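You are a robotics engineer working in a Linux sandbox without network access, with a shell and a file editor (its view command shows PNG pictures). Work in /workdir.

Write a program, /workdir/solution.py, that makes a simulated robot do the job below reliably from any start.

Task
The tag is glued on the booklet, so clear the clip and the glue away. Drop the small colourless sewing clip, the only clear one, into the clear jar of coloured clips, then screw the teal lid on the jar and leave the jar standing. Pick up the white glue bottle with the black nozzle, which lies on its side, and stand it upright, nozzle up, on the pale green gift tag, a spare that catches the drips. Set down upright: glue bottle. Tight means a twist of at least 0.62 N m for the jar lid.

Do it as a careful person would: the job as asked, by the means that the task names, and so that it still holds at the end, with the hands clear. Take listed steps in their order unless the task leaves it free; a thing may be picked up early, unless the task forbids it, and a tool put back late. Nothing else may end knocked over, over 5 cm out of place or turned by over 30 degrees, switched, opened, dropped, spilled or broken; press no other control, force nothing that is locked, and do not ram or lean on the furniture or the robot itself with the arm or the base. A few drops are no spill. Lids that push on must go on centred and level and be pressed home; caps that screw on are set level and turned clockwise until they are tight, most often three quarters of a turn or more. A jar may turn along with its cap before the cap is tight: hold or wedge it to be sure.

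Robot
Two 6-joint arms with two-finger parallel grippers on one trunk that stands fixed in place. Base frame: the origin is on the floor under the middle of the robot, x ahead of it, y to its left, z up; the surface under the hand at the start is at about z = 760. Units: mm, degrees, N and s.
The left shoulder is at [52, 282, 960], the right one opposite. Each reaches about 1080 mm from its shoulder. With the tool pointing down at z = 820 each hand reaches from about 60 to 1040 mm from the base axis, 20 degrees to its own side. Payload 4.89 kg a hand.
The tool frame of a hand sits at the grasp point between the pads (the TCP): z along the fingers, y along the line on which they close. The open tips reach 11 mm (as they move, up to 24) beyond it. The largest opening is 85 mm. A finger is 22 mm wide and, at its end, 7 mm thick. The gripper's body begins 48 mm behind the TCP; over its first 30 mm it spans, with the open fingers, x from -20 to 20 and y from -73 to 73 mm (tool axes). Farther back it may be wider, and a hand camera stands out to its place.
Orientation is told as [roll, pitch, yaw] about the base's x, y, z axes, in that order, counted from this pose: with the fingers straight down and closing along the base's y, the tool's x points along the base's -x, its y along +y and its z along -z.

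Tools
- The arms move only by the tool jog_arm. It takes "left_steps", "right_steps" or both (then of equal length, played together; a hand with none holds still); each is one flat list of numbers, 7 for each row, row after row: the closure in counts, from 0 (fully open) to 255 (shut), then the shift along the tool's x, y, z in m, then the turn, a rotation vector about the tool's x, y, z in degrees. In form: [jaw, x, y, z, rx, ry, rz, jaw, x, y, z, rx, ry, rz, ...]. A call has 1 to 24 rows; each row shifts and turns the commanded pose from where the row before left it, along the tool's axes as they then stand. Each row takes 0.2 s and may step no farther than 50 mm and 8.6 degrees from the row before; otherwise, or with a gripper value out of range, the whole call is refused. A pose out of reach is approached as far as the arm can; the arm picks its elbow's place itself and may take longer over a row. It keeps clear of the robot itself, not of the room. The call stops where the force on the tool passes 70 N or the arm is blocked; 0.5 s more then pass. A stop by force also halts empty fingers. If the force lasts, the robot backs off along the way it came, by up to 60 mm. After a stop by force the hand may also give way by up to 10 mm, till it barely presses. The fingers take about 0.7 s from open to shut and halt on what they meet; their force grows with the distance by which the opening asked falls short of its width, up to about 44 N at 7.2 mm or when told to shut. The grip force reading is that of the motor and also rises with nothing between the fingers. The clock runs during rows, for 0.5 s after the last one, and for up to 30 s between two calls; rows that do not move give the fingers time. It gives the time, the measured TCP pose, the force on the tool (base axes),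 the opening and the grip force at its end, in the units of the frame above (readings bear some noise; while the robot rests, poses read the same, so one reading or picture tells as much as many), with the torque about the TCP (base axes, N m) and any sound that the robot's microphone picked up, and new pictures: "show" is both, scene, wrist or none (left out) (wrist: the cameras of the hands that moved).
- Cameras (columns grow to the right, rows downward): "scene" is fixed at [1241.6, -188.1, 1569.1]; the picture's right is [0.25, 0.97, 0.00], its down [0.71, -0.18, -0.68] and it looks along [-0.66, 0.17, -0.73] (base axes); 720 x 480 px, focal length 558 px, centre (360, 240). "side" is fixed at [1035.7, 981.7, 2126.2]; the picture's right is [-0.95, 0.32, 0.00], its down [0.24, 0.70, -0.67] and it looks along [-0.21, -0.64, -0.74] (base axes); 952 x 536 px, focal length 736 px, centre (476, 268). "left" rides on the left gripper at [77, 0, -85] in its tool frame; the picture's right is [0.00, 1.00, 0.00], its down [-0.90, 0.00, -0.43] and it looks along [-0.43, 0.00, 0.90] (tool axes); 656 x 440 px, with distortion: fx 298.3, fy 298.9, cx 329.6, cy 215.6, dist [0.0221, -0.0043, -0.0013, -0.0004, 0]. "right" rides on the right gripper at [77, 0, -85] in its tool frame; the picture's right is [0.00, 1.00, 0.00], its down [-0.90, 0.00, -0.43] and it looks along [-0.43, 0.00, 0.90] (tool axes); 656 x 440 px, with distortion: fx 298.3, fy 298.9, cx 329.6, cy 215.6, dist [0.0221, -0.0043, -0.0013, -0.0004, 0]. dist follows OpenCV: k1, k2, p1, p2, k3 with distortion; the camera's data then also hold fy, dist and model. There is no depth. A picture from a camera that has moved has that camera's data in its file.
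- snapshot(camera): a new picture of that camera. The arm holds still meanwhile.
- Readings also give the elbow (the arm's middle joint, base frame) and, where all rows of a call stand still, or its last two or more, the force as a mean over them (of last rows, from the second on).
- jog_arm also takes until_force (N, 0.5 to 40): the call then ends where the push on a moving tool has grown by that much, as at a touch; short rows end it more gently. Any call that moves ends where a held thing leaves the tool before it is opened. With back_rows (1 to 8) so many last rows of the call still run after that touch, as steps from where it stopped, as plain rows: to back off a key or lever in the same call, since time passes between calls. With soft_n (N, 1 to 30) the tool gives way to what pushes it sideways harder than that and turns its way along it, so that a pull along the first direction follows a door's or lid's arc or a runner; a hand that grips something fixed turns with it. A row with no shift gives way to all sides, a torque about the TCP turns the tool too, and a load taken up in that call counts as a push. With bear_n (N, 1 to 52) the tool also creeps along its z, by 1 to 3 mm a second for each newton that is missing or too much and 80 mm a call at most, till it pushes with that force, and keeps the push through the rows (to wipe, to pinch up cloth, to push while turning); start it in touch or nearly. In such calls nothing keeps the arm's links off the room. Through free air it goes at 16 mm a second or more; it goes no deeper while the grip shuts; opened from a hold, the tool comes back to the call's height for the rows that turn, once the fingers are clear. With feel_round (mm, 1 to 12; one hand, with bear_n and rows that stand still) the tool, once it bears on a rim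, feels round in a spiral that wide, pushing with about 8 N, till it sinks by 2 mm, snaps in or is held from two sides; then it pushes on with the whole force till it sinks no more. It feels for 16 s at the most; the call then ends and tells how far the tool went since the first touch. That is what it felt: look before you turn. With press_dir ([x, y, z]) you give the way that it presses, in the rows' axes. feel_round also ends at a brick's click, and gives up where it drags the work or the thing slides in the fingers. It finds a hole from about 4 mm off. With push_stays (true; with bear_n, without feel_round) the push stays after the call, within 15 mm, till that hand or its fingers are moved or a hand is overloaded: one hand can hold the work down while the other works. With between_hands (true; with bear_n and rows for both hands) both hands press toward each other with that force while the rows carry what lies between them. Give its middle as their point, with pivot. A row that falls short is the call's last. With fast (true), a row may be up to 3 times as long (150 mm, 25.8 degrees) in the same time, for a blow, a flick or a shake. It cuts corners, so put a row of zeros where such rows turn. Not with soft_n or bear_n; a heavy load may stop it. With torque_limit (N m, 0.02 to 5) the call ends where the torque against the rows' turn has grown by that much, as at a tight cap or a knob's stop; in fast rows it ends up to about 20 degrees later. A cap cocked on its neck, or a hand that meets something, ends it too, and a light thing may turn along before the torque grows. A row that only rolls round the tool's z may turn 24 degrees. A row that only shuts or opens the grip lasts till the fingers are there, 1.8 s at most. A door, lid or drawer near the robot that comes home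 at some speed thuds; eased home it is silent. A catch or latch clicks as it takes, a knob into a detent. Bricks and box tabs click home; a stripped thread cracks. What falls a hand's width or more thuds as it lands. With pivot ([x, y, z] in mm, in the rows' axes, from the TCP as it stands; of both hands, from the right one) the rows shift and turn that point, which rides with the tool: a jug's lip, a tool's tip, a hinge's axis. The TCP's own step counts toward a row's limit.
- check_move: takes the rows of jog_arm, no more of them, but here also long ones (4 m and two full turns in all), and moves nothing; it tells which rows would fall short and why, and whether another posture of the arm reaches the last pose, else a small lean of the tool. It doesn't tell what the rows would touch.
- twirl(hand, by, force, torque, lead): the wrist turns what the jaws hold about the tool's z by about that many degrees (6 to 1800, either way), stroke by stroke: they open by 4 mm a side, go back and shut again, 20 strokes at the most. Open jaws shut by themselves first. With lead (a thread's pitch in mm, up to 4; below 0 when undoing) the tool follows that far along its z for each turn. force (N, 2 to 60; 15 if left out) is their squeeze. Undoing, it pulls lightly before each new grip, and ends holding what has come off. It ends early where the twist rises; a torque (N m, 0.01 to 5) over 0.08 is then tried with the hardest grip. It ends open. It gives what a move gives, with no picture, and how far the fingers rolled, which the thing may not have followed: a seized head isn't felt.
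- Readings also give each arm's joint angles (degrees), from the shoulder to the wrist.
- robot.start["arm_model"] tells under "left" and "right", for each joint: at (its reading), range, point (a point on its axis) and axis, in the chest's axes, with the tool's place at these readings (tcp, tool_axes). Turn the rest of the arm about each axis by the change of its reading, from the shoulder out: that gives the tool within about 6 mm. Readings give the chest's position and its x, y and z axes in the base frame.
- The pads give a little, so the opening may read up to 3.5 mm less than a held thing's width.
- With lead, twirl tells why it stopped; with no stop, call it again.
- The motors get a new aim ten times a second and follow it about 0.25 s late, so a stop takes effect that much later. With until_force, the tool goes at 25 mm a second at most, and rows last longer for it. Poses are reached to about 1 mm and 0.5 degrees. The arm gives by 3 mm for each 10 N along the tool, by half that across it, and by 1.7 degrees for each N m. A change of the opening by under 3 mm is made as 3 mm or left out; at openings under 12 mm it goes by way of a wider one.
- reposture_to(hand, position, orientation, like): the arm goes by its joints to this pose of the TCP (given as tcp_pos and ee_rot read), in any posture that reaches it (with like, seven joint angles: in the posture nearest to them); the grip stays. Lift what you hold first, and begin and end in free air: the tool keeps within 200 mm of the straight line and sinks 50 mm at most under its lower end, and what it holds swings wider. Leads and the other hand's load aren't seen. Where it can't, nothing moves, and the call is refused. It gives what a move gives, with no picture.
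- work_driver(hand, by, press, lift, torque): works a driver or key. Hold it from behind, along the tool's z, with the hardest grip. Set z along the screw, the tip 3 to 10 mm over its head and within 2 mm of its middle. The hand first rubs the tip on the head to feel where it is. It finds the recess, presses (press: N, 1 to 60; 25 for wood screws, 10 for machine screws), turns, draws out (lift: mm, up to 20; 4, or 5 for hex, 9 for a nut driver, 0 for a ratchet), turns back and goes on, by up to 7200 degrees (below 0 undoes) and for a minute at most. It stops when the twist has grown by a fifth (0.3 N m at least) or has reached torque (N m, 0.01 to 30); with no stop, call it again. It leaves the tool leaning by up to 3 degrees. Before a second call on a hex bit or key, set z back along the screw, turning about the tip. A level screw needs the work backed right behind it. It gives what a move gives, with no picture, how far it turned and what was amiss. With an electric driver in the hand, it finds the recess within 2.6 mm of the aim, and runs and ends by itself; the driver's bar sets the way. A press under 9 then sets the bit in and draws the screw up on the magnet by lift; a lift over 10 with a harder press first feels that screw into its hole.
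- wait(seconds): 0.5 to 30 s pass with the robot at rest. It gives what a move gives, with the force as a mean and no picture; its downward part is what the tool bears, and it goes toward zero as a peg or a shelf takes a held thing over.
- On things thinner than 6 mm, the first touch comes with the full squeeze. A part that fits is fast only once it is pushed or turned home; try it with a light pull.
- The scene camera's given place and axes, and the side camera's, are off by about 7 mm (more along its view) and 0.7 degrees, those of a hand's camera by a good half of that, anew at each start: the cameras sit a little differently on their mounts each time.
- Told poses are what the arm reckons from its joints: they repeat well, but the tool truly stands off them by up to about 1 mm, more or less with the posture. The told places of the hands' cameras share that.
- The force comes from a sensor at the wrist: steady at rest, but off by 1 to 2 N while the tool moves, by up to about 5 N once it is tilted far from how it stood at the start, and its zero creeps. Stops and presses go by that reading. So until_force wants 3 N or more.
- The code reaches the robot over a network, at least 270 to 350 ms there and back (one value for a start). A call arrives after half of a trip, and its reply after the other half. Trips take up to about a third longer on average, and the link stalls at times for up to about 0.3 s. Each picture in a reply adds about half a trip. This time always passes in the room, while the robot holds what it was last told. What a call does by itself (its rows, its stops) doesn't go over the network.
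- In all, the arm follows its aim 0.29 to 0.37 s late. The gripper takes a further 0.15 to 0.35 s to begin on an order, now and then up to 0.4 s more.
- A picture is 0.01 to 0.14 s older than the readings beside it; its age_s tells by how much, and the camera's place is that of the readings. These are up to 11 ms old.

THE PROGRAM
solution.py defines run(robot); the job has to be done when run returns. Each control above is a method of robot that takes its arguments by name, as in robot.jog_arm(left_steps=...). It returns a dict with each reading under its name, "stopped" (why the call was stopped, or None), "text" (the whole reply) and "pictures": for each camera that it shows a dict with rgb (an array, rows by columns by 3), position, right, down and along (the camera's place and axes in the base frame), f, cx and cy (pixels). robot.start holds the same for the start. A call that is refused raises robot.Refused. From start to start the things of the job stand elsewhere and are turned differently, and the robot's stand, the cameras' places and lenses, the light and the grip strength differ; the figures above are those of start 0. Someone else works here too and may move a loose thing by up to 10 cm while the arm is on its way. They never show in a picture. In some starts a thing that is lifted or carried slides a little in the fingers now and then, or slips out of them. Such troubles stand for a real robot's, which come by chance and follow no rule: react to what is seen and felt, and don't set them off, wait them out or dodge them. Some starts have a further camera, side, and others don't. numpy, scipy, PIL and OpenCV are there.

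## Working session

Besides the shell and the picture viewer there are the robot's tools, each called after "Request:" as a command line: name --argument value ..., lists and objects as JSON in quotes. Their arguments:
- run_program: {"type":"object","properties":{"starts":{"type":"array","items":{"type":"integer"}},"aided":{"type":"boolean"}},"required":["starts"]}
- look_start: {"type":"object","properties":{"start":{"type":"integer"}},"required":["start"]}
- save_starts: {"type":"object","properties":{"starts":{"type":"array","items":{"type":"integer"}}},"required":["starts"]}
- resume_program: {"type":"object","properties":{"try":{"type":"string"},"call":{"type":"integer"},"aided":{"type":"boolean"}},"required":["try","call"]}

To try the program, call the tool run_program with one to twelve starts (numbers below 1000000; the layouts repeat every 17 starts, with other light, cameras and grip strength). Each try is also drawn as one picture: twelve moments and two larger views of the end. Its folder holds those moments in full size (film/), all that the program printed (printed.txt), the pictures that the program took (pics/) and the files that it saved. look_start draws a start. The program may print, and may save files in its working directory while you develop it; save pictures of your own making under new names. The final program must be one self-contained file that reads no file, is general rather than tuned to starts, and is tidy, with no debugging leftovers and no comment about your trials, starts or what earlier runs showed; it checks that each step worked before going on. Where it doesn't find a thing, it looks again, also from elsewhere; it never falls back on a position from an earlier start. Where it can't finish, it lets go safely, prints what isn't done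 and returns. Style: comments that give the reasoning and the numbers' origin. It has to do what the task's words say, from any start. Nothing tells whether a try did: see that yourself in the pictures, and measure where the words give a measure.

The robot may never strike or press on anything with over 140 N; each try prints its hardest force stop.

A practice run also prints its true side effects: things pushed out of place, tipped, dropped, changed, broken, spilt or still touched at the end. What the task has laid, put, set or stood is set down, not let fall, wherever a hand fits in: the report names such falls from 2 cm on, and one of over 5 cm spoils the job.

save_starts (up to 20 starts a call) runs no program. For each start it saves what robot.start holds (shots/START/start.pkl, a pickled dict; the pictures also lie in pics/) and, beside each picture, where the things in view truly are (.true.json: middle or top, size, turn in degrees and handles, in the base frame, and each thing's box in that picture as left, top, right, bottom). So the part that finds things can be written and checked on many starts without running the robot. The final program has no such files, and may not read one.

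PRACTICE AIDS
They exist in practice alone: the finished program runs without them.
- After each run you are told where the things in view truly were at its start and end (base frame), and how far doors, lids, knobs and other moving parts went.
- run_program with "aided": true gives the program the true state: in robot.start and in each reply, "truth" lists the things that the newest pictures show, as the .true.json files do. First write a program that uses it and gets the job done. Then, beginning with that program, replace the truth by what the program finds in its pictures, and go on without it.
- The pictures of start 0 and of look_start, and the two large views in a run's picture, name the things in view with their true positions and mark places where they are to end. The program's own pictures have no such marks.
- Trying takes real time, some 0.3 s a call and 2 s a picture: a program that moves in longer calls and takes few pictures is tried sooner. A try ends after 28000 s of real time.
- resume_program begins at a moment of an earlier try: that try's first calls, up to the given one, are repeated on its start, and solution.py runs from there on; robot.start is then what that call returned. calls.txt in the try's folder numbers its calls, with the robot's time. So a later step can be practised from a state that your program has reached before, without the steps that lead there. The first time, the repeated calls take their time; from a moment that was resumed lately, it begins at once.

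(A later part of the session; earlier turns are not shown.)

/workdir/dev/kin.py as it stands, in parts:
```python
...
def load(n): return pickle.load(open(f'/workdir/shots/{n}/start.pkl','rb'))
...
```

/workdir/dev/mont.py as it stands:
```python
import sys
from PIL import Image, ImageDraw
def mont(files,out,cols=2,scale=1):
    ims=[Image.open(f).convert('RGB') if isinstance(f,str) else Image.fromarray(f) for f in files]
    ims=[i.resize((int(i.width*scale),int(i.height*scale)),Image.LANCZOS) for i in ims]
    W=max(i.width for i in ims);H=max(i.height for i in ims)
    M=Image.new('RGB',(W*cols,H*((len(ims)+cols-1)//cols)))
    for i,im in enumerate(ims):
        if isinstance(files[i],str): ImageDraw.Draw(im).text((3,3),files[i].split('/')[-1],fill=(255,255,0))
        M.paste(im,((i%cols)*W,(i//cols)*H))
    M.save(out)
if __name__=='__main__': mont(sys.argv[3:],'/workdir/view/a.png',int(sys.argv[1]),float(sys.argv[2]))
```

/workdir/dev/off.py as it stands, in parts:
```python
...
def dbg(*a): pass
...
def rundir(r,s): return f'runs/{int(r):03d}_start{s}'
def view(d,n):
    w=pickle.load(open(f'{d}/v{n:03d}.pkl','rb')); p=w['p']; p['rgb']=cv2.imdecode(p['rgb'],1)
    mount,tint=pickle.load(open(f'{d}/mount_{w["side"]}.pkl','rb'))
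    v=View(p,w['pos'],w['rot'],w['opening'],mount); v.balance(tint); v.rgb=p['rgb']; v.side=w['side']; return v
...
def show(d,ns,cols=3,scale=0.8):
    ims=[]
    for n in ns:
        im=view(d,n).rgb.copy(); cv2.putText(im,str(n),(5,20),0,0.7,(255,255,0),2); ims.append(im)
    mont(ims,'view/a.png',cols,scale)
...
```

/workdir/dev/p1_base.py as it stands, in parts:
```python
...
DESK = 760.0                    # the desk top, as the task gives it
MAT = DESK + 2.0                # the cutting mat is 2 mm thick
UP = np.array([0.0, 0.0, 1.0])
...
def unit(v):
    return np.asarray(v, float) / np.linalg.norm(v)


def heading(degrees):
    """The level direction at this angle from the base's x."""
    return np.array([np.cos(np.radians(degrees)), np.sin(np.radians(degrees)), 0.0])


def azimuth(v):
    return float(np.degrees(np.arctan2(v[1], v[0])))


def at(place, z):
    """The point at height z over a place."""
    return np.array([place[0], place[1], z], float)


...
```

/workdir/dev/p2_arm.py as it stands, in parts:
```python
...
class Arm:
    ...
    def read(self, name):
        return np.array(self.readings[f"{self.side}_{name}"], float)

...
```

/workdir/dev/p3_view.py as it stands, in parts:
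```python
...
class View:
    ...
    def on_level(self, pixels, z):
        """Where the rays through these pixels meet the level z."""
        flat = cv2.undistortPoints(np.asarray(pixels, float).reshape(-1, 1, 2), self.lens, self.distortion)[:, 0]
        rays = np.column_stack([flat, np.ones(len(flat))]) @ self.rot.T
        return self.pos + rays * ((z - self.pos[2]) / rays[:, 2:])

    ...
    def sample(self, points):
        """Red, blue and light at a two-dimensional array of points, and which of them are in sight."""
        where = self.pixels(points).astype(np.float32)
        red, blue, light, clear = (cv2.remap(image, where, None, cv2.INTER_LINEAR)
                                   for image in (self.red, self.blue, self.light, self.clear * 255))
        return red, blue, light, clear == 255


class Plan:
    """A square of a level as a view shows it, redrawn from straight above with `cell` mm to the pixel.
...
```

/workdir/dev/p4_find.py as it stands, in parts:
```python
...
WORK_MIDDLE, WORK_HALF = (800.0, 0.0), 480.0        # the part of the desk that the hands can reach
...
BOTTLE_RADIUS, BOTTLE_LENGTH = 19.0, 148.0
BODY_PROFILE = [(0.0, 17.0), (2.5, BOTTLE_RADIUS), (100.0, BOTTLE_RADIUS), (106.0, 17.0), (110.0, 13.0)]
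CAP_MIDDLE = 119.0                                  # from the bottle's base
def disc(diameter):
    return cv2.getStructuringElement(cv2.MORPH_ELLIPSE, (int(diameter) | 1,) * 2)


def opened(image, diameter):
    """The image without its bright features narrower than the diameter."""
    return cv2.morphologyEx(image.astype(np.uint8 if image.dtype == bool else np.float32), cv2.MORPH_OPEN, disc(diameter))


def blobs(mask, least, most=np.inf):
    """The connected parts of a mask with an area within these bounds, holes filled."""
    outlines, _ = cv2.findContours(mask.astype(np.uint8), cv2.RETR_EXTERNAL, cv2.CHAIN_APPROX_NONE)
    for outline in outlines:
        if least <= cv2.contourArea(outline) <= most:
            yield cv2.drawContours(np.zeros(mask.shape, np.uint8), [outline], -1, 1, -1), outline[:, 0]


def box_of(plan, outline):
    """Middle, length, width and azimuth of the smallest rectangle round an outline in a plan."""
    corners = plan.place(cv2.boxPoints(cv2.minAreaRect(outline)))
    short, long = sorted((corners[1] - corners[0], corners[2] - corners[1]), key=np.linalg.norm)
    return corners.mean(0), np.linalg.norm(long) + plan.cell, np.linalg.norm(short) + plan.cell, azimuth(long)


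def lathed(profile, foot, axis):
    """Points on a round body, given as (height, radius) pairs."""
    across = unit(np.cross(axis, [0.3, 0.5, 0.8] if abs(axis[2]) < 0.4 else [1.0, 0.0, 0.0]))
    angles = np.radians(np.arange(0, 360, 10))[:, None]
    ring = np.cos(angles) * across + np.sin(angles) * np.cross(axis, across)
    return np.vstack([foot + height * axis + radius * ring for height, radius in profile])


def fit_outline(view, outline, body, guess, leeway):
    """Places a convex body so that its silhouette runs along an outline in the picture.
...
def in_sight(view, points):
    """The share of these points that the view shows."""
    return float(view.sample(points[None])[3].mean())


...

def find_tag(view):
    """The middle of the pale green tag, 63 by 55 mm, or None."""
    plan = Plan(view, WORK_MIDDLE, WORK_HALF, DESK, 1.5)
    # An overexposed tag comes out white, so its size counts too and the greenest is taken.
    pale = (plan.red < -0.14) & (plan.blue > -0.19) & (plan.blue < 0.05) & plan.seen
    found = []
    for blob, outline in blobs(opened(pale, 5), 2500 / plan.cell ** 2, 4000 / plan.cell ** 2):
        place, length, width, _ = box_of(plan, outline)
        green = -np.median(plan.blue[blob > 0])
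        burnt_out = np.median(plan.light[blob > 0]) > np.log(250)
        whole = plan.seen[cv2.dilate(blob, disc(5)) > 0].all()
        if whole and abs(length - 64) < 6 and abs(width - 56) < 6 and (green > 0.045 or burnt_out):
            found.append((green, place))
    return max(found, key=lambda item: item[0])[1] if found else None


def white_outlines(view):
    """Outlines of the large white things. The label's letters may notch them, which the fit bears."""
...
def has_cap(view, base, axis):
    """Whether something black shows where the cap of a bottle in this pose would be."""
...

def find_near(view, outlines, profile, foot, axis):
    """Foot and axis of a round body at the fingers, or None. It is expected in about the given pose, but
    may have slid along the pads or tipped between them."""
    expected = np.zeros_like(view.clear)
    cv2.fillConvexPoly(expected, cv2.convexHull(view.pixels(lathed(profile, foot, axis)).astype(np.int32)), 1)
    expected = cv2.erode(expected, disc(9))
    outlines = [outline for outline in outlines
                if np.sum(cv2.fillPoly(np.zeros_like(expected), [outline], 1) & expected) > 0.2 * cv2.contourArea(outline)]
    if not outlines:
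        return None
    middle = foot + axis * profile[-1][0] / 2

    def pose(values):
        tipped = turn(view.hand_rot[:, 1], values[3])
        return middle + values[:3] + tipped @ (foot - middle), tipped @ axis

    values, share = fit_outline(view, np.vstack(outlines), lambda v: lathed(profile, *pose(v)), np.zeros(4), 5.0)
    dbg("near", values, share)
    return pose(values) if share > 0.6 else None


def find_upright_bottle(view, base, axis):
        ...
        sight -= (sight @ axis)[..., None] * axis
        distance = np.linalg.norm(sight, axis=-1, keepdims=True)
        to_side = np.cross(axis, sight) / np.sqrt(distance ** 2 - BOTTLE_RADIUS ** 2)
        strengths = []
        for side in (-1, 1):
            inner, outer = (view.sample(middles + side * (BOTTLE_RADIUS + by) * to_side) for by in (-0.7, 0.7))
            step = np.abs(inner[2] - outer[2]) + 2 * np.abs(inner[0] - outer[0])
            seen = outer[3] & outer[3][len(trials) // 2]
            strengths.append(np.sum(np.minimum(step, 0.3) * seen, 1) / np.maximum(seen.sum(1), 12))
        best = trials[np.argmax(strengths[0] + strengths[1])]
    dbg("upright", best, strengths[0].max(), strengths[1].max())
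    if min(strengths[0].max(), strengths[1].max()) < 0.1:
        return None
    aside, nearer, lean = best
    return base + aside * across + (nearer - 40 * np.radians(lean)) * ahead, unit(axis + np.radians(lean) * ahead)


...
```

```bash
cd /workdir && sed -n 290,600p dev/p6_job.py; cat dev/off.py dev/dbg.py dev/t18.py
```

```text
    def pick_lid(self, hand, yaw):
        for _ in range(4):
            pose = self.lid_grasp(hand, yaw)
            if pose is None:
                raise Trouble(f"the {hand.side} hand cannot get at the lid")
            hand.set_opening(WIDE_OPEN)
            hand.travel(*raised(pose, 40), self.over() if apart(hand.pos, pose[0]) > 15 else pose[0][2] + 40)
            found, last = find_lid(hand.look()), self.lid
            dbg("over lid", found, last)
            if found is None:
                found = find_lid(hand.look_at(last, 340, self.over()))
                if found is None:
                    raise Trouble("the lid is no longer in sight")
            self.lid = found
            if apart(found, last) < 5 and hand.pos[2] < pose[0][2] + 45:
                break
        else:
            raise Trouble("the lid's place could not be confirmed")
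        hand.set_opening(LID_OPENING)
        hand.move(self.lid + (LID_BELOW_TCP + 16) * UP, step=12.0)
        if hand.feel(self.lid + LID_BELOW_TCP * UP) and hand.pos[2] > MAT + LID_BELOW_TCP + 1:
            raise Trouble("the fingertips did not come down beside the lid")
        hand.grasp("lid", 2 * LID_RADIUS - 4, 2 * LID_RADIUS + 2)
        hand.rise(SAFE - 20)

    def lid_in_hand(self, hand, view):
        """The held lid's foot and axis in the tool frame."""
        found = find_near(view, teal_outlines(view), LID_PROFILE, hand.pos + LID_BELOW_TCP * hand.rot[:, 2], -hand.rot[:, 2])
        if found is None:
            raise Trouble("the lid does not show between the fingers")
        foot, axis = hand.rot.T @ (found[0] - hand.pos), hand.rot.T @ found[1]
        dbg("lid in hand", foot, axis)
        # Slid up by more than 8 mm, it would leave the fingertips to land on the jar's shoulder.
        if abs(foot[0]) > 8 or not LID_BELOW_TCP - 8 < foot[2] < LID_BELOW_TCP + 7 or abs(axis[0]) > 0.2:
            raise Trouble("the lid has slid too far in the fingers")
        return at((foot[0], 0.0), foot[2]), axis

    def seat_lid(self, hand, yaw):
        """Sets the held lid level on the jar's neck, and lets go of it there."""
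        rim = at(self.jar, DESK + JAR_HEIGHT)
        for _ in range(3):
            hand.travel(rim + (LID_BELOW_TCP + 22) * UP, pointing_down(yaw), SAFE - 23, step=25.0)
            foot, axis = self.lid_in_hand(hand, hand.look())
            rot = pointing_down(yaw) @ turn((0, 1, 0), np.degrees(np.arcsin(axis[0])))
            on_rim = rim - rot @ foot
            hand.move(on_rim + 6 * UP, rot, step=10.0)
            hand.feel(on_rim - (NECK_DEPTH + 3) * UP, rot, step=2.0)
            dbg("lid touch", hand.pos - on_rim, hand.read("wrist_force"))
            if hand.holds() and hand.pos[2] > on_rim[2] - NECK_DEPTH + 2.5:
                # It rests on the rim: with under 1 mm of play the last bit is found by feel.
                hand.jog([[0] * 6] * 2, bear_n=8, feel_round=4)
                dbg("felt round", hand.pos - on_rim, hand.readings["stopped"])
            if not hand.holds():
                raise Trouble("the lid has left the fingers")
            if hand.pos[2] < on_rim[2] - NECK_DEPTH / 2:
                hand.release(LID_OPENING)
                self.lid, self.lid_seated, self.turned = rim - NECK_DEPTH * UP, True, 0.0
                return
        raise Trouble("the lid does not find the jar's neck")

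    def screw_lid(self, hand, first):
        """Turns the seated lid clockwise, stroke by stroke, till the wrist feels that it is tight."""
        hand.set_opening(LID_OPENING)
        hand.travel(self.lid + (LID_BELOW_TCP + 20) * UP, pointing_down(first), SAFE - 28, step=15.0)
        view = hand.look()
        found = find_near(view, teal_outlines(view), LID_PROFILE, self.lid, UP)
        dbg("seated", found, self.lid, self.jar)
        if found is None or found[1][2] < np.cos(np.radians(5)) or np.linalg.norm(found[0] - self.lid) > 4.5:
            raise Trouble("the lid does not sit level on the jar's neck")
        while self.turned < 900:
            hand.move(self.lid + LID_BELOW_TCP * UP, pointing_down(first), step=5.0)
            stroke, twist = self.turn_lid(hand)
            self.turned += stroke
            self.lid[2] = max(self.lid[2] - THREAD_PITCH * stroke / 360, DESK + JAR_HEIGHT - NECK_DEPTH - 3)
            if twist > TWIST_ENOUGH:
                return
            # Back by the same rows: the load leaves the arm off its commanded pose till it next moves.
            hand.jog([[0, 0, 0, 0, 0, -stroke / 6]] * 6)
        raise Trouble("the lid does not get tight")

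    def turn_lid(self, hand):
        """Grips the lid, turns it by one stroke at most and lets go; returns the turn and the greatest twist."""
        idle = hand.read("wrist_torque")[2]
        hand.grasp("lid", 2 * LID_RADIUS - 4, 2 * LID_RADIUS + 2)
        stroke, twist = 0.0, 0.0
        while stroke < STROKE - 1 and twist < TWIST_WANTED - 0.04:
            # The twist is read at rest after each short turn, so that it cannot overshoot by much.
            step = float(np.clip((TWIST_WANTED - twist) / TWIST_PER_DEGREE, 2.0, min(14.0, STROKE - stroke + 1)))
            if hand.jog([[0, 0, THREAD_PITCH * step / 360, 0, 0, step]]) or not hand.holds():
                raise Trouble("the hand was stopped while it turned the lid")
            stroke += step
            before, twist = twist, max(twist, hand.read("wrist_torque")[2] - idle)
            dbg("   turn", round(self.turned + stroke), round(hand.read("wrist_torque")[2] - idle, 2), hand.pos, hand.read("wrist_force"))
            if TWIST_ENOUGH < twist < before + 0.01:
                break       # a weaker grip slips round the lid here, but past what is needed
        hand.release(LID_OPENING)
        return stroke, twist

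    def jar_in(self, view, reach):
        """Renews the jar's place from a close view: by its rings while it is open, else by its lid."""
        if self.lid_seated:
            place = find_lid(view, self.lid[2])
        else:
            place, strength = jar_near(view, self.jar, reach)
            dbg("rings", strength)
            place = place if strength > 0.02 else None
        dbg("jar_in", place, self.jar)
        if place is None or apart(place, self.jar) > reach:
            raise Trouble("the jar is no longer where it was")
        self.jar = at(place, DESK)
        if self.lid_seated:
            self.lid = place

    def close_jar(self):
        if self.lid_seated:     # an earlier attempt got that far; the lid's size in the picture tells if it is still up there
            hand = self.nearer_hand(self.jar)
            self.use(hand)
            self.lid = find_lid(hand.look_at(self.jar, 340, self.over()), self.lid[2])
            self.lid_seated = self.lid is not None
        if self.lid_seated:
            self.jar = at(self.lid, DESK)
        else:
            self.locate("jar", self.left)
            if self.lid is None:
                self.locate("lid", self.left)
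        holder, bearing, turner, first = self.plan_screwing()
        dbg("plan", holder.side, bearing, first)
        self.use(holder)
        self.hold_jar(holder, bearing)
        self.use(holder, turner)
        # The arms' readings disagree by a mm or two, so the turning hand looks for itself.
        self.jar_in(turner.look_at(self.jar + 54 * UP, 150, self.over(), [first - STROKE / 2]), 6)
        if not self.lid_seated:
            self.pick_lid(turner, first)
            self.seat_lid(turner, first)
        self.screw_lid(turner, first)
        turner.move(at(turner.pos, SAFE + 40), pointing_down(first - STROKE / 2))
        self.use(holder)
        holder.release(WIDE_OPEN)
        holder.move(holder.pos - HOLD_STAND_OFF * heading(bearing), step=15.0)
        self.jar_in(holder.look(), 6)       # the closed jar still stands in its place

    # ---- the bottle

    def bottle_grasp(self, base, axis, along, lean):
        """A grasp on the lying bottle with the camera uppermost; a positive lean has the wrist on the nozzle's side."""
        z = turn(np.cross(UP, axis), lean) @ -UP
        return base + along * axis - BOTTLE_SET_BACK * z, tool_axes(z, UP)

    def carry(self, hand, start, end, load):
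        """Poses that lead a held bottle low from one pose to above another, or None if there is no such way."""
        for lift in (50, 70, 95, 130):
            height = max(start[0][2] + lift, end[0][2] + 25)
            lifted, above = (at(start[0], height), start[1]), (at(end[0], height), end[1])
            across = between(lifted, above, 10)
            if (min((pos + load @ rot.T)[:, 2].min() for pos, rot in across) > DESK + 18
                    and self.room(across, 2 * BOTTLE_RADIUS, ["bottle"], load) > 15):
                way = [lifted] + across
                reached = hand.reaches(drawn_back(start, 70), start, *way, end, drawn_back(end, 70))
                return None if reached is None else way
        return None

    def plan_standing(self, hand, base, axis):
        """The grasp, the way and the end pose that stand a bottle, lying so, on the tag; or None."""
        grasp = self.bottle_grasp(base, axis, STAND_GRIP, STAND_LEAN)
        if self.room([grasp, drawn_back(grasp, 70)], BOTTLE_OPENING, ["bottle"]) < 8 or hand.solve(*grasp) is None:
            return None
        load = (lathed(BODY_PROFILE, base, axis) - grasp[0]) @ grasp[1]
        for by in sorted(range(-90, 91, 15), key=abs):
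            upright = turn(UP, by) @ turn(np.cross(axis, UP), 90)
            end = self.tag + upright @ (grasp[0] - base), upright @ grasp[1]
            # The camera passes 30 mm over the desk, so it stays on the near side, off the cluttered mat.
            if end[1][0, 2] > -0.3 and self.room([end, drawn_back(end, 70)], BOTTLE_OPENING, ["bottle"]) > 12:
                way = self.carry(hand, grasp, end, load)
                if way is not None:
                    return grasp, way, end
        return None

    def plan_relay(self, hand, base, axis, clearance):
        """The grasp, the way and the end pose that lay the bottle on bare desk, whence it can be stood; or None."""
        grasps = (self.bottle_grasp(base, axis, 55.0, lean) for lean in (-35, -25, -42, -15, 15, 25, 35))
        grasps = [grasp for grasp in grasps if hand.reaches(drawn_back(grasp, 70), grasp) is not None
                  and self.room([grasp, drawn_back(grasp, 70)], BOTTLE_OPENING, ["bottle"]) > 4]
        spots = [(np.array([x, y, DESK + BOTTLE_RADIUS]), by) for x in range(560, 801, 30) for y in range(-420, 301, 30)
                 for by in range(-90, 91, 30)]
        spots.sort(key=lambda spot: apart(spot[0], base) + apart(spot[0], self.tag) / 2 + 1.5 * abs(spot[1]))
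        for grasp, (middle, by) in itertools.product(grasps[:2], spots):
            swung = turn(UP, by)
            new_axis = swung @ axis
            new_base = middle - 70 * new_axis
            if clearance(new_base + np.arange(0, BOTTLE_LENGTH, 12)[:, None] * new_axis).min() < 48:
                continue
            end = new_base + swung @ (grasp[0] - base), swung @ grasp[1]
            if self.room([end, drawn_back(end, 70)], BOTTLE_OPENING, ["bottle"]) < 15:
                continue
            way = self.carry(hand, grasp, end, (lathed(BODY_PROFILE, base, axis) - grasp[0]) @ grasp[1])
            if way is not None and self.plan_standing(hand, new_base, new_axis) is not None:
                return grasp, way, end
        return None

    def pick_bottle(self, hand, grasp):
        """Takes the bottle if a last look shows it still in place; returns its base and axis in the tool frame."""
        base, axis = self.bottle
        hand.set_opening(WIDE_OPEN)
        hand.travel(*drawn_back(grasp, 70), self.over())
        view = hand.look()
        found = find_near(view, white_outlines(view), BODY_PROFILE, base, axis)
        dbg("over bottle", found, self.bottle)
        if found is None or apart(found[0], base) > 10:
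            raise Trouble("the bottle is no longer where it was")
        hand.set_opening(BOTTLE_OPENING)
        hand.move(*drawn_back(grasp, 38), step=15.0)
        if hand.feel(*grasp, force=5.0, step=5.0) and np.linalg.norm(hand.pos - grasp[0]) > 4:
            raise Trouble("the fingers met something beside the bottle")
        hand.grasp("bottle", 2 * BOTTLE_RADIUS - 5, 2 * BOTTLE_RADIUS + 3)
        return hand.rot.T @ (base - hand.pos), hand.rot.T @ axis

    def relay_bottle(self, hand, grasp, way, end):
        base, axis = self.pick_bottle(hand, grasp)
        hand.follow(way, 20.0)
        self.bottle = end[0] + end[1] @ base, end[1] @ axis
        hand.set_down(*end, 12.0)
        hand.release(BOTTLE_OPENING)
        hand.back_off(70)

    def raise_bottle(self, hand, grasp, way, end):
        base, axis = self.pick_bottle(hand, grasp)
        hand.follow(way, 15.0)
        view = hand.look()
        found = find_near(view, white_outlines(view), BODY_PROFILE, hand.pos + hand.rot @ base, hand.rot @ axis)
        if found is None:
            raise Trouble("the bottle does not show between the fingers")
        base, axis = hand.rot.T @ (found[0] - hand.pos), hand.rot.T @ found[1]
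        dbg("bottle in hand", base, found[1])
        tipped = np.cross(end[1] @ axis, UP)
        rot = turn(end[1][:, 1], np.degrees(np.arcsin(tipped @ end[1][:, 1]))) @ end[1]
        hand.set_down(self.tag - rot @ base, rot, 8.0)
        standing = hand.pos + hand.rot @ base
        depth = depth_on_tag(hand.look(), standing)
        dbg("depth", depth, standing)
        hand.release(BOTTLE_OPENING)
        self.bottle = at(standing, DESK), UP
        hand.back_off(70)
        view = hand.look()
        found = find_near(view, white_outlines(view), BODY_PROFILE, *self.bottle)
        dbg("standing", found, depth_on_tag(view, standing))

    def stand_bottle(self):
        hand = self.right
        for _ in range(3):
            self.locate("tag", hand)
            self.locate("bottle", hand)
            plan = self.plan_standing(hand, *self.bottle)
            if plan is not None:
                return self.raise_bottle(hand, *plan)
            clearance = bare_desk(hand.look_at(np.array([680.0, -150.0, DESK]), 420, self.over()))
            plan = self.plan_relay(hand, *self.bottle, clearance)
            if plan is None:
                raise Trouble("there is no way to bring the bottle within reach")
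            self.relay_bottle(hand, *plan)
        raise Trouble("the bottle does not come to lie so that it can be stood up")


def run(robot):
    job = Job(robot)
    steps = [(job.survey, "look the desk over"), (job.drop_clip, "drop the clear clip into the jar"),
             (job.close_jar, "screw the lid on the jar"), (job.stand_bottle, "stand the glue bottle on the green tag")]
    for number, (step, words) in enumerate(steps):
        for _ in range(ATTEMPTS):
            try:
                step()
                break
            except (Trouble, robot.Refused) as trouble:
                print(f"Could not {words}: {trouble}.")
                job.let_go()
        else:
            print("Not done: " + "; ".join(words for _, words in steps[number:]) + ".")
            return
    job.use()
    print("Done.")
# offline helpers: loads the parts and saved views
import sys,glob,json,os,pickle,time
from PIL import Image
os.chdir('/workdir'); sys.path.insert(0,'/workdir/dev')
from mont import mont
for f in sorted(glob.glob('dev/p[1-9]_*.py')): exec(compile(open(f).read(),f,'exec'))
np.set_printoptions(precision=2,suppress=True,linewidth=200)
def dbg(*a): pass
def loud():
    global dbg
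    dbg=print
def rundir(r,s): return f'runs/{int(r):03d}_start{s}'
def view(d,n):
    w=pickle.load(open(f'{d}/v{n:03d}.pkl','rb')); p=w['p']; p['rgb']=cv2.imdecode(p['rgb'],1)
    mount,tint=pickle.load(open(f'{d}/mount_{w["side"]}.pkl','rb'))
    v=View(p,w['pos'],w['rot'],w['opening'],mount); v.balance(tint); v.rgb=p['rgb']; v.side=w['side']; return v
def allviews(d): return [view(d,int(f[-7:-4])) for f in sorted(glob.glob(d+'/v???.pkl'))]
def show(d,ns,cols=3,scale=0.8):
    ims=[]
    for n in ns:
        im=view(d,n).rgb.copy(); cv2.putText(im,str(n),(5,20),0,0.7,(255,255,0),2); ims.append(im)
    mont(ims,'view/a.png',cols,scale)
def truth(s):
    T={}
    for f in glob.glob(f'shots/{s%17}/pics/*.true.json'):
        for t in json.load(open(f))['things']:
            n=t['name']
            if n=='sewing clip' and (t['tilt']!=0 or t['foot_top_z'][0]!=762): continue
            if n in('plain gift tag','tag end') and t['centre'][1]>100: continue
            T[n]=t
    if 'jar lid' not in T: T['jar lid']={'centre':list(np.add(T['clip jar']['centre'],(0,130,-27)))}
    if 'glue bottle' not in T: T['glue bottle']={'centre':list(np.add(T['clip jar']['centre'],(201,-16,-11)))}
    return T
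def rgbat(v,pts): return cv2.remap(v.rgb,v.pixels(pts).astype(np.float32),None,cv2.INTER_LINEAR)
class Fake:
    def __init__(s,n): s.start=pickle.load(open(f'shots/{n%17}/start.pkl','rb'))
def fakejob(n):
    J=Job(Fake(n)); T=truth(n); g=lambda k:np.array(T[k]['centre'],float)
    J.jar=at(g('clip jar'),DESK); J.lid=at(g('jar lid'),DESK); J.bottle=(at(g('glue bottle')-73*heading(56),781),heading(56))
    J.tag=g('plain gift tag')+((g('tag end')-g('plain gift tag'))/3 if 'tag end' in T else 0)
    return J,T
import pickle as _pk
np.set_printoptions(precision=1,suppress=True,linewidth=200)
_R={'n':0,'readings':{}}
def dbg(*a):
    with open('log.txt','a') as f: print('%.0f'%_R['readings'].get('t',0),*[(np.round(x,2).tolist() if isinstance(x,np.ndarray) else round(x,3) if isinstance(x,float) else x) for x in a],file=f)
def dbg_view(h,p):
    _R['readings']=h.readings; _R['n']+=1
    _pk.dump(dict(p={k:(v if k!='rgb' else cv2.imencode('.png',v)[1]) for k,v in p.items()},pos=h.pos,rot=h.rot,opening=h.opening,mount=h.mount,tint=h.desk_tint,side=h.side),open('v%03d.pkl'%_R['n'],'wb'))
    dbg('view',_R['n'],h.side,h.pos)
def dbg_mount(h):
    _pk.dump((h.mount,h.desk_tint),open('mount_%s.pkl'%h.side,'wb')); dbg('mount',h.side,h.mount)
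exec(open('/workdir/dev/off.py').read())
loud(); d=rundir(14,0)
J,T=fakejob(0); g=J.bottle_grasp(np.zeros(3),heading(0),STAND_GRIP,STAND_LEAN); b=g[1].T@-g[0]; a=g[1].T@heading(0)
for n in (31,35,39,43,47,51):
    v=view(d,n); t=time.time(); r=find_upright_bottle(v,v.hand_pos+v.hand_rot@b,v.hand_rot@a); print(r,find_tag(v),'%.2f'%(time.time()-t))
r=find_upright_bottle(v,v.hand_pos+v.hand_rot@b+40*v.hand_rot[:,1],v.hand_rot@a)
for n in (25,27,29,30,33,34): print(n,find_lying_bottle(view(d,n)))
```

```bash
cd /workdir && cat > dev/t19.py <<'EOF'
exec(open('/workdir/dev/off.py').read())
d=rundir(14,0)
show(d,[25,27,29,30,31,34],3,0.8)
EOF
python3 dev/t19.py; grep -v "saw " runs/014_start0/log.txt | cut -c1-150 | sed -n '/view 24/,/view 36/p'
```

```text
301 view 24 right [682.6, -192.7, 1009.8]
306 view 25 right [891.4, -25.2, 1024.6]
311 view 26 right [671.4, -150.2, 1087.4]
322 view 27 right [915.8, -41.2, 847.9]
322 near [-2.37, 0.01, -1.15, 4.43] 0.733
322 over bottle (array([908.4, -48.8, 775.6]), array([0.6, 0.8, 0.1])) (array([910.6, -48.9, 781. ]), array([0.6, 0.8, 0. ]))
330 grasp bottle 36.0 [937.3, -9.1, 790.6]
340 set_down True [0.09, -0.28, 2.27] [1.3, -0.2, -0.2] [-0.03, 0.17, 0.13]
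352 view 28 right [682.7, -192.9, 1009.8]
356 view 29 right [775.1, -130.9, 1031.4]
367 view 30 right [773.7, -76.4, 849.0]
367 near [-0.83, -2.03, -4.41, -4.36] 0.745
367 over bottle (array([ 762.3, -193. ,  772.4]), array([0.1, 1. , 0.1])) (array([ 763.1, -191.1,  781. ]), array([0.1, 1. , 0. ]))
375 grasp bottle 36.3 [770.0, -117.2, 790.8]
384 view 31 right [673.7, -201.2, 859.6]
384 near [-2.99, 49.54, -22.84, -3.11] 0.446
405 view 32 right [681.8, -193.3, 1010.7]
409 view 33 right [775.0, -136.1, 1030.4]
421 view 34 right [773.5, -81.5, 847.7]
421 near [-0.67, -2.32, -5.62, -4.6] 0.777
421 over bottle (array([ 760.6, -197.6,  771. ]), array([0.1, 1. , 0.1])) (array([ 761.2, -195.4,  781. ]), array([0.1, 1. , 0. ]))
430 grasp bottle 36.3 [769.2, -120.6, 790.0]
438 view 35 right [674.6, -202.7, 859.3]
438 near [-6.35, 131.61, -79.32, -4.28] 0.519
461 view 36 right [682.1, -192.1, 1008.4]
```

View /workdir/view/a.png

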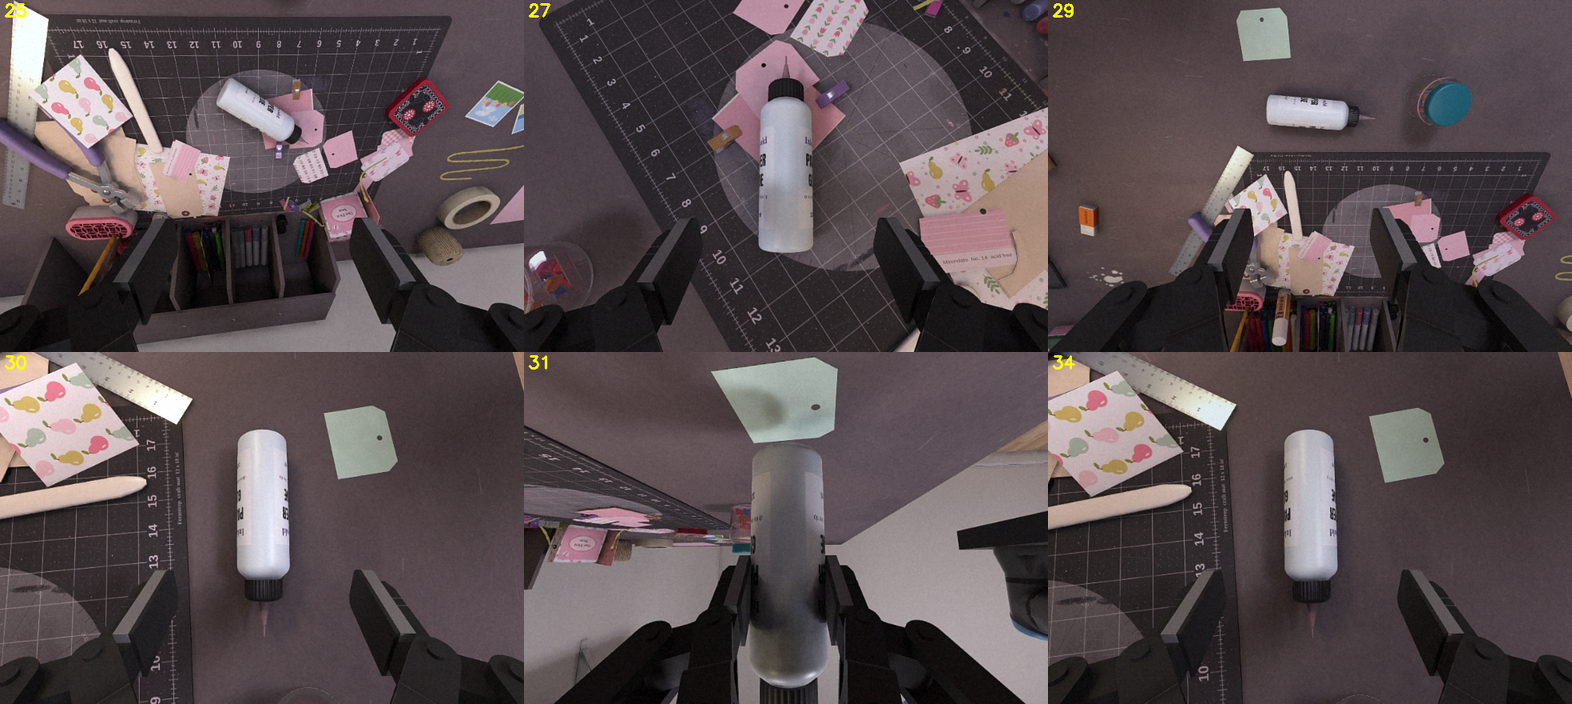

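```bash
cd /workdir && ls runs; for d in runs/*; do echo -n "$d:$(ls $d/v???.pkl 2>/dev/null | wc -l) "; done; echo
sed -i 's/np.sum(np.minimum(step, 0.3) \* seen, 1)/np.sum(np.sqrt(step) * seen, 1)/' dev/p4_find.py
python3 dev/t18.py
cat > dev/t20.py <<'EOF'
exec(open('/workdir/dev/off.py').read())
d=rundir(14,0)
for n in (25,27,29,30,34):
    v=view(d,n); z=781
    for outline in white_outlines(v):
        flat = v.on_level(outline, z)[:, :2]
        middle = (flat.min(0) + flat.max(0)) / 2
        length = np.linalg.svd(flat - flat.mean(0), full_matrices=False)[2][0]
        if not 85 < np.ptp(flat @ length) < 190: continue
        for direction in (azimuth(length), azimuth(-length)):
            (x, y, angle), share = fit_outline(v, outline, lambda q: lathed(BODY_PROFILE, at(q, z) - 55 * heading(q[2]), heading(q[2])),[*middle, direction], 20.0)
            base, axis = at((x, y), z) - 55 * heading(angle), heading(angle)
            facing = unit(np.cross(axis, np.cross(v.pos - base, axis)))
            spots = np.array([[base + along * axis + radius * facing for along in (m - 3, m, m + 3)] for m, radius in ((CAP_MIDDLE, 14.0), (12.0, BOTTLE_RADIUS))])
            print(n,base,round(angle),round(share,2),v.sample(spots)[2].ravel(),has_cap(v,base,axis))
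v=view(d,30)
for c in range(288,372,3): print(c,v.red[150,c].round(2),v.blue[150,c].round(2),v.light[150,c].round(2),end=' | ')
EOF
python3 dev/t20.py
```

```text
002_start0
003_start0
004_start0
005_start0
006_start0
007_start0
008_start0
009_start0
009_start1
009_start10
009_start11
009_start2
009_start3
009_start4
009_start5
009_start6
009_start7
009_start8
009_start9
010_start0
011_start0
012_start0
013_start0
014_start0
runs/002_start0:0 runs/003_start0:0 runs/004_start0:0 runs/005_start0:0 runs/006_start0:0 runs/007_start0:0 runs/008_start0:0 runs/009_start0:0 runs/009_start1:0 runs/009_start10:0 runs/009_start11:0 runs/009_start2:0 runs/009_start3:0 runs/009_start4:0 runs/009_start5:0 runs/009_start6:0 runs/009_start7:0 runs/009_start8:0 runs/009_start9:0 runs/010_start0:30 runs/011_start0:18 runs/012_start0:75 runs/013_start0:0 runs/014_start0:51 
upright [ 0.  -1.5  0. ] 0.8564298720586867 0.8405519212995257
(array([ 674.7 , -190.05,  784.7 ]), array([0., 0., 1.])) [ 675.77 -191.48  760.  ] 0.29
upright [ 0.   -2.   -0.25] 0.7948748270670573 0.8266430809384301
(array([ 675.85, -190.98,  784.44]), array([0., 0., 1.])) None 0.19
upright [ 0.25 -1.25  1.  ] 0.8389231363932291 0.8489083376797762
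(array([ 676.72, -191.63,  784.78]), array([-0.  , -0.01,  1.  ])) None 0.20
upright [ 0.  -0.5  1. ] 0.8694996606735956 0.8311900184268043
(array([ 675.36, -191.18,  785.12]), array([-0.01, -0.02,  1.  ])) [ 675.5 -189.   760. ] 0.21
upright [ 0.25 -7.75  6.5 ] 0.8171544756208148 0.814207985287621
(array([ 677.38, -180.2 ,  784.16]), array([-0.01, -0.11,  0.99])) [ 675.56 -191.45  760.  ] 0.21
upright [ 0. -1.  1.] 0.8602086021786645 0.8472517186945135
(array([ 675.82, -190.52,  785.74]), array([-0.  , -0.02,  1.  ])) None 0.22
upright [-2.    2.75  2.75] 0.8435263860793341 0.20960990844234342
25 (array([910.62, -48.9 , 781.  ]), array([0.57, 0.82, 0.  ]))
27 (array([970.26,  40.12, 781.  ]), array([-0.58, -0.82,  0.  ]))
29 (array([ 763.1, -191.1,  781. ]), array([0.09, 1.  , 0.  ]))
30 None
33 (array([ 761.24, -195.41,  781.  ]), array([0.11, 0.99, 0.  ]))
34 None
25 [910.62 -48.9  781.  ] 56 0.85 [3.66 3.65 3.86 5.38 5.39 5.37] True
25 [971.11  39.38 781.  ] -124 0.76 [4.4  4.51 4.53 5.31 5.31 5.33] False
27 [970.26  40.12 781.  ] -125 0.72 [3.93 3.8  3.76 5.23 5.23 5.23] True
27 [907.92 -48.4  781.  ] 55 0.69 [3.44 3.39 3.34 5.06 5.05 5.03] True
29 [ 763.1 -191.1  781. ] 85 0.88 [4.01 4.08 3.78 5.32 5.32 5.33] True
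29 [773.21 -82.86 781.  ] -95 0.83 [4.29 4.35 4.37 5.35 5.35 5.35] False
30 [ 762.37 -193.11  781.  ] 85 0.54 [4.   3.82 3.68 5.34 5.35 5.36] True
30 [772.72 -84.04 781.  ] -95 0.6 [4.39 4.36 4.38 5.4  5.4  5.41] False
34 [ 758.88 -197.43  781.  ] 83 0.47 [3.58 3.43 3.38 5.22 5.21 5.22] True
34 [772.52 -88.71 781.  ] -96 0.51 [4.21 4.21 4.22 5.27 5.28 5.27] False
288 0.03 -0.07 4.14 | 291 0.03 -0.07 4.15 | 294 0.02 -0.09 4.08 | 297 -0.1 -0.09 4.94 | 300 -0.1 -0.08 5.18 | 303 -0.11 -0.08 5.25 | 306 -0.11 -0.06 5.3 | 309 -0.11 -0.06 5.33 | 312 -0.12 -0.05 5.35 | 315 -0.15 -0.04 5.35 | 318 -0.15 -0.04 5.37 | 321 -0.16 -0.05 5.42 | 324 -0.16 -0.03 5.4 | 327 -0.16 -0.02 5.39 | 330 -0.16 -0.01 5.4 | 333 -0.16 -0.01 5.4 | 336 -0.16 0.0 5.39 | 339 -0.17 0.0 5.39 | 342 -0.16 0.0 5.4 | 345 -0.15 -0.0 5.43 | 348 -0.14 0.0 5.4 | 351 -0.14 0.01 5.37 | 354 -0.15 0.01 5.34 | 357 -0.15 0.02 5.29 | 360 -0.09 0.04 4.43 | 363 -0.04 -0.01 4.11 | 366 -0.03 0.03 4.19 | 369 -0.03 0.03 4.2 | 
```

```bash
cd /workdir && ls dev; ls runs/009_start3 | head -20; grep -l "009" dev/*.py
```

```text
build.sh
core0.py
dbg.py
e1.py
e2.py
e3.py
e4.py
e5.py
e6.py
kin.py
mont.py
mounts.pkl
off.py
p1_base.py
p2_arm.py
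p3_view.py
p4_find.py
p5_hand.py
p6_job.py
t1.py
t10.py
t11.py
t12.py
t13.py
t14.py
t15.py
t16.py
t17.py
t18.py
t19.py
t2.py
t20.py
t3.py
t4.py
t5.py
t6.py
t7.py
t8.py
t9.py
calls.txt
film
film.png
pics
printed.txt
solution.py
```

```bash
cd /workdir && ls runs/009_start3/pics | head -30; cat dev/t12.py | head -40; cat dev/t13.py | head -40; python3 -c "
import pickle;m=pickle.load(open('dev/mounts.pkl','rb'));print(type(m),list(m)[:5])"
```

```text
000_left.json
000_left.png
000_right.json
000_right.png
000_scene.json
000_scene.png
000_side.json
000_side.png
003_left.json
003_left.png
006_left.json
006_left.png
008_left.json
008_left.png
012_left.json
012_left.png
016_right.json
016_right.png
019_right.json
019_right.png
022_right.json
022_right.png
026_right.json
026_right.png
exec(open('/workdir/dev/off.py').read())
for s in (0,2,8,10):
    for side,sg in(('left',1),('right',-1)):
        o=[]
        for v,(p,yaw) in zip(views(s,side),(((620,200,1020),0),((830,160,930),0),((840,150,960),-90),((780,60,960),90))):
            o.append(v.hand_pos-np.array([p[0],sg*p[1],p[2]]))
        print(s,side,*np.round(o,1))
exec(open('/workdir/dev/off.py').read())
J,T=fakejob(0); J.bottle=None;J.lid=None
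B=list(range(50,141,5))
print('        ',*['%3d'%b for b in B])
for x,y in ((750,30),(700,-20),(800,80),(800,-20),(700,80),(620,30),(620,-100),(700,-120),(800,-110),(700,180),(800,180),(860,130)):
    J.jar=np.array([x,y,760.]); o=[]
    for bearing in B:
        hold=J.holding_pose(bearing); way=[(hold[0]-b*heading(bearing),hold[1]) for b in(95,45,0)]
        q=J.right.reaches(raised(way[0],100),*way)
        if q is None: o.append('  -');continue
        qq=J.right.solve(*hold,seed=q); P=J.right.forward(qq)[2]
        o.append('%3d'%(P[3:5,2].min()-760))
    print('%4d %4d'%(x,y),*o, 'turner', J.left.solve(at(J.jar,880),pointing_down(-70)) is not None)
print(J.right.points, np.array(J.right.axes))
<class 'dict'> [(0, 'left'), (0, 'right'), (1, 'left'), (1, 'right'), (2, 'left')]
```

```bash
cd /workdir
python3 - <<'EOF'
import re
s=open('dev/p4_find.py').read()
a=s.index('def find_tag(view):'); b=s.index('def find_near(')
new='''def find_tag(view, middle=WORK_MIDDLE, half=WORK_HALF):
    """The middle of the pale green tag, 63 by 55 mm, or None. The bottle may hide a part of it."""
    plan = Plan(view, middle, half, DESK, 1.5)
    # An overexposed tag comes out white, so its size counts too and the greenest is taken.
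    burnt_out = plan.light > np.log(250)
    green = (plan.red < -0.14) & (plan.blue > -0.19) & ((plan.blue < -0.045) | burnt_out & (plan.blue < 0.05))
    green = opened(green & plan.seen, 3)
    found = []
    for blob, outline in blobs(cv2.morphologyEx(green, cv2.MORPH_CLOSE, disc(5)), 1500 / plan.cell ** 2, 4000 / plan.cell ** 2):
        place, length, width, _ = box_of(plan, outline)
        if abs(length - 64) < 6 and abs(width - 56) < 6:
            found.append((-np.median(plan.blue[blob > 0]), place))
    return max(found, key=lambda item: item[0])[1] if found else None


def white_outlines(view):
    """Outlines of the large white things. The label's letters may notch them, which the fit bears."""
    # The bottle's flanks take on the colours of the room; the green tag lacks both red and blue.
    white = (view.red < -0.08) & (view.red > -0.4) & (view.blue > -0.12) & (view.blue < 0.12) & (view.clear > 0)
    white &= (view.red > -0.17) | (view.blue > -0.06) | (view.light > np.log(250))
    if white.sum() < 500:
        return []
    white &= view.light > np.percentile(view.light[white], 95) - 0.7
    white = cv2.morphologyEx(white.astype(np.uint8), cv2.MORPH_CLOSE, disc(3))
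    return [outline for _, outline in blobs(opened(white, 7), 700)]


def cap_darkness(view, base, axis):
    """How much darker than the body the picture is where the cap of a bottle in this pose would be."""
    across = unit(np.cross(view.pos - base, axis))
    facing = np.cross(axis, across)
    cap, body = (view.sample(np.array([[base + along * axis + 10 * facing + aside * across for aside in (-7, 0, 7)]
                                       for along in heights]))
                 for heights in ((CAP_MIDDLE - 3, CAP_MIDDLE, CAP_MIDDLE + 3), range(10, 101, 10)))
    if not cap[3].all() or body[3].mean() < 0.6:
        return 0.0
    return float(np.percentile(body[2][body[3]], 70) - np.percentile(cap[2], 30))       # both have glints and print


def find_bottle(view):
    """The middle of the bottle's base and the direction of its nozzle, lying or standing, or None."""
    def lying(values):
        return at(values, MAT + BOTTLE_RADIUS) - 55 * heading(values[2]), heading(values[2])

    def standing(values):
        return at(values, DESK), UP

    found = []
    for outline in white_outlines(view):
        flat = view.on_level(outline, MAT + BOTTLE_RADIUS)[:, :2]
        length = np.linalg.svd(flat - flat.mean(0), full_matrices=False)[2][0]
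        trials = [(standing, view.on_level(outline, DESK + 65)[:, :2].mean(0))]
        if 85 < np.ptp(flat @ length) < 190:
            trials += [(lying, [*(flat.min(0) + flat.max(0)) / 2, azimuth(way * length)]) for way in (1, -1)]
        for pose, guess in trials:
            values, share = fit_outline(view, outline, lambda v: lathed(BODY_PROFILE, *pose(v)), guess, 20.0)
            darkness = cap_darkness(view, *pose(values))
            dbg("   bottle?", pose.__name__, values, share, darkness)
            if share > 0.6 and darkness > 1.1 and in_sight(view, lathed(BODY_PROFILE[:1], *pose(values))) > 0.7:
                found.append((share + 0.3 * darkness, pose(values)))
    return max(found, key=lambda item: item[0])[1] if found else None


'''
s=s[:a]+new+s[b:]
s=s.replace("if min(strengths[0].max(), strengths[1].max()) < 0.1:","if min(strengths[0].max(), strengths[1].max()) < 0.4:")
open('dev/p4_find.py','w').write(s)
EOF
sed -i 's/find_lying_bottle/find_bottle/g' dev/p6_job.py dev/t18.py
python3 dev/t18.py 2>&1 | cut -c1-150
```

```text
upright [ 0.  -1.5  0. ] 0.8564298720586867 0.8405519212995257
(array([ 674.7 , -190.05,  784.7 ]), array([0., 0., 1.])) None 0.28
upright [ 0.   -2.   -0.25] 0.7948748270670573 0.8266430809384301
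(array([ 675.85, -190.98,  784.44]), array([0., 0., 1.])) None 0.20
upright [ 0.25 -1.25  1.  ] 0.8389231363932291 0.8489083376797762
(array([ 676.72, -191.63,  784.78]), array([-0.  , -0.01,  1.  ])) None 0.20
upright [ 0.  -0.5  1. ] 0.8694996606735956 0.8311900184268043
(array([ 675.36, -191.18,  785.12]), array([-0.01, -0.02,  1.  ])) None 0.20
upright [ 0.25 -7.75  6.5 ] 0.8171544756208148 0.814207985287621
(array([ 677.38, -180.2 ,  784.16]), array([-0.01, -0.11,  0.99])) [ 675.7  -191.65  760.  ] 0.22
upright [ 0. -1.  1.] 0.8602086021786645 0.8472517186945135
(array([ 675.82, -190.52,  785.74]), array([-0.  , -0.02,  1.  ])) None 0.21
upright [-2.    2.75  2.75] 0.8435263860793341 0.20960990844234342
   bottle? standing [909.93 -17.93] 0.1319796954314721 0.059612274169921875
   bottle? lying [941.36  -3.96  55.52] 0.9118942731277533 1.8297722339630127
   bottle? lying [ 940.22   -5.72 -124.42] 0.8281938325991189 0.9164366722106934
   bottle? standing [ 886.99 -177.61] 0.20161290322580644 -0.016564369201660156
   bottle? lying [ 561.26 -225.77   22.64] 0.0 0.0
   bottle? lying [ 510.56  217.95 -157.42] 0.0 0.0
   bottle? standing [ 901.58 -145.78] 0.10454545454545454 0.14393091201782227
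   bottle? lying [ 922.03 -172.91    5.17] 0.4143835616438356 0.17479658126831055
   bottle? lying [ 919.51 -173.11 -175.42] 0.40273037542662116 1.341017246246338
   bottle? standing [ 852.69 -184.96] 0.1485148514851485 -0.6601963043212891
25 (array([910.22, -49.3 , 781.  ]), array([0.57, 0.82, 0.  ]))
   bottle? standing [925.38 -26.19] 0.3220858895705521 0.022898197174072266
   bottle? lying [ 938.86   -4.97 -124.77] 0.8680851063829788 1.4495234489440918
   bottle? lying [939.91  -3.8   55.49] 0.8961864406779662 1.7756311893463135
27 (array([908.75, -49.13, 781.  ]), array([0.57, 0.82, 0.  ]))
   bottle? standing [ 874.66 -247.94] 0.29914529914529914 0.0
   bottle? standing [ 749.39 -148.74] 0.20134228187919462 -0.7677335739135742
   bottle? lying [ 768.4  -136.33   85.47] 0.9538461538461539 1.5863795280456543
   bottle? lying [ 768.31 -137.57  -94.55] 0.9224806201550387 1.0300493240356445
29 (array([ 764.06, -191.16,  781.  ]), array([0.08, 1.  , 0.  ]))
   bottle? standing [ 769.85 -131.45] 0.23529411764705882 0.18284225463867188
   bottle? lying [ 768.74 -135.07   85.5 ] 0.7697368421052632 1.961430549621582
   bottle? lying [ 768.44 -138.46  -94.62] 0.8096280087527352 1.0325489044189453
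   bottle? standing [ 844.1  -245.14] 0.25396825396825395 0.0
   bottle? standing [ 907.13 -217.73] 0.2702702702702703 0.0
   bottle? lying [ 910.5  -262.75 -131.23] 0.2765957446808511 0.0
   bottle? lying [ 913.12 -260.24   47.64] 0.2987551867219917 0.12204408645629883
30 (array([ 764.43, -189.9 ,  781.  ]), array([0.08, 1.  , 0.  ]))
   bottle? standing [ 913.29 -278.67] 0.6027397260273972 0.0
   bottle? standing [ 748.24 -153.05] 0.2684563758389262 -1.0052294731140137
   bottle? lying [ 767.59 -140.69   84.52] 0.9538461538461539 1.6424119472503662
   bottle? lying [ 767.49 -142.01  -95.51] 0.9111969111969112 1.0536813735961914
33 (array([ 762.34, -195.44,  781.  ]), array([0.1, 1. , 0. ]))
   bottle? standing [ 771.11 -136.04] 0.2761627906976744 0.32583045959472656
   bottle? lying [ 767.86 -139.45   84.74] 0.8021739130434783 2.0721523761749268
   bottle? lying [ 767.56 -142.44  -95.46] 0.8322440087145969 1.0676546096801758
   bottle? standing [ 841.48 -248.4 ] 0.12886597938144329 0.0
   bottle? standing [ 939.78 -255.55] 0.22285714285714286 0.0
   bottle? lying [ 939.81 -280.98 -184.07] 0.3333333333333333 0.0
   bottle? lying [ 947.91 -280.83    7.09] 0.41509433962264153 0.0
34 (array([ 762.82, -194.22,  781.  ]), array([0.09, 1.  , 0.  ]))
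```

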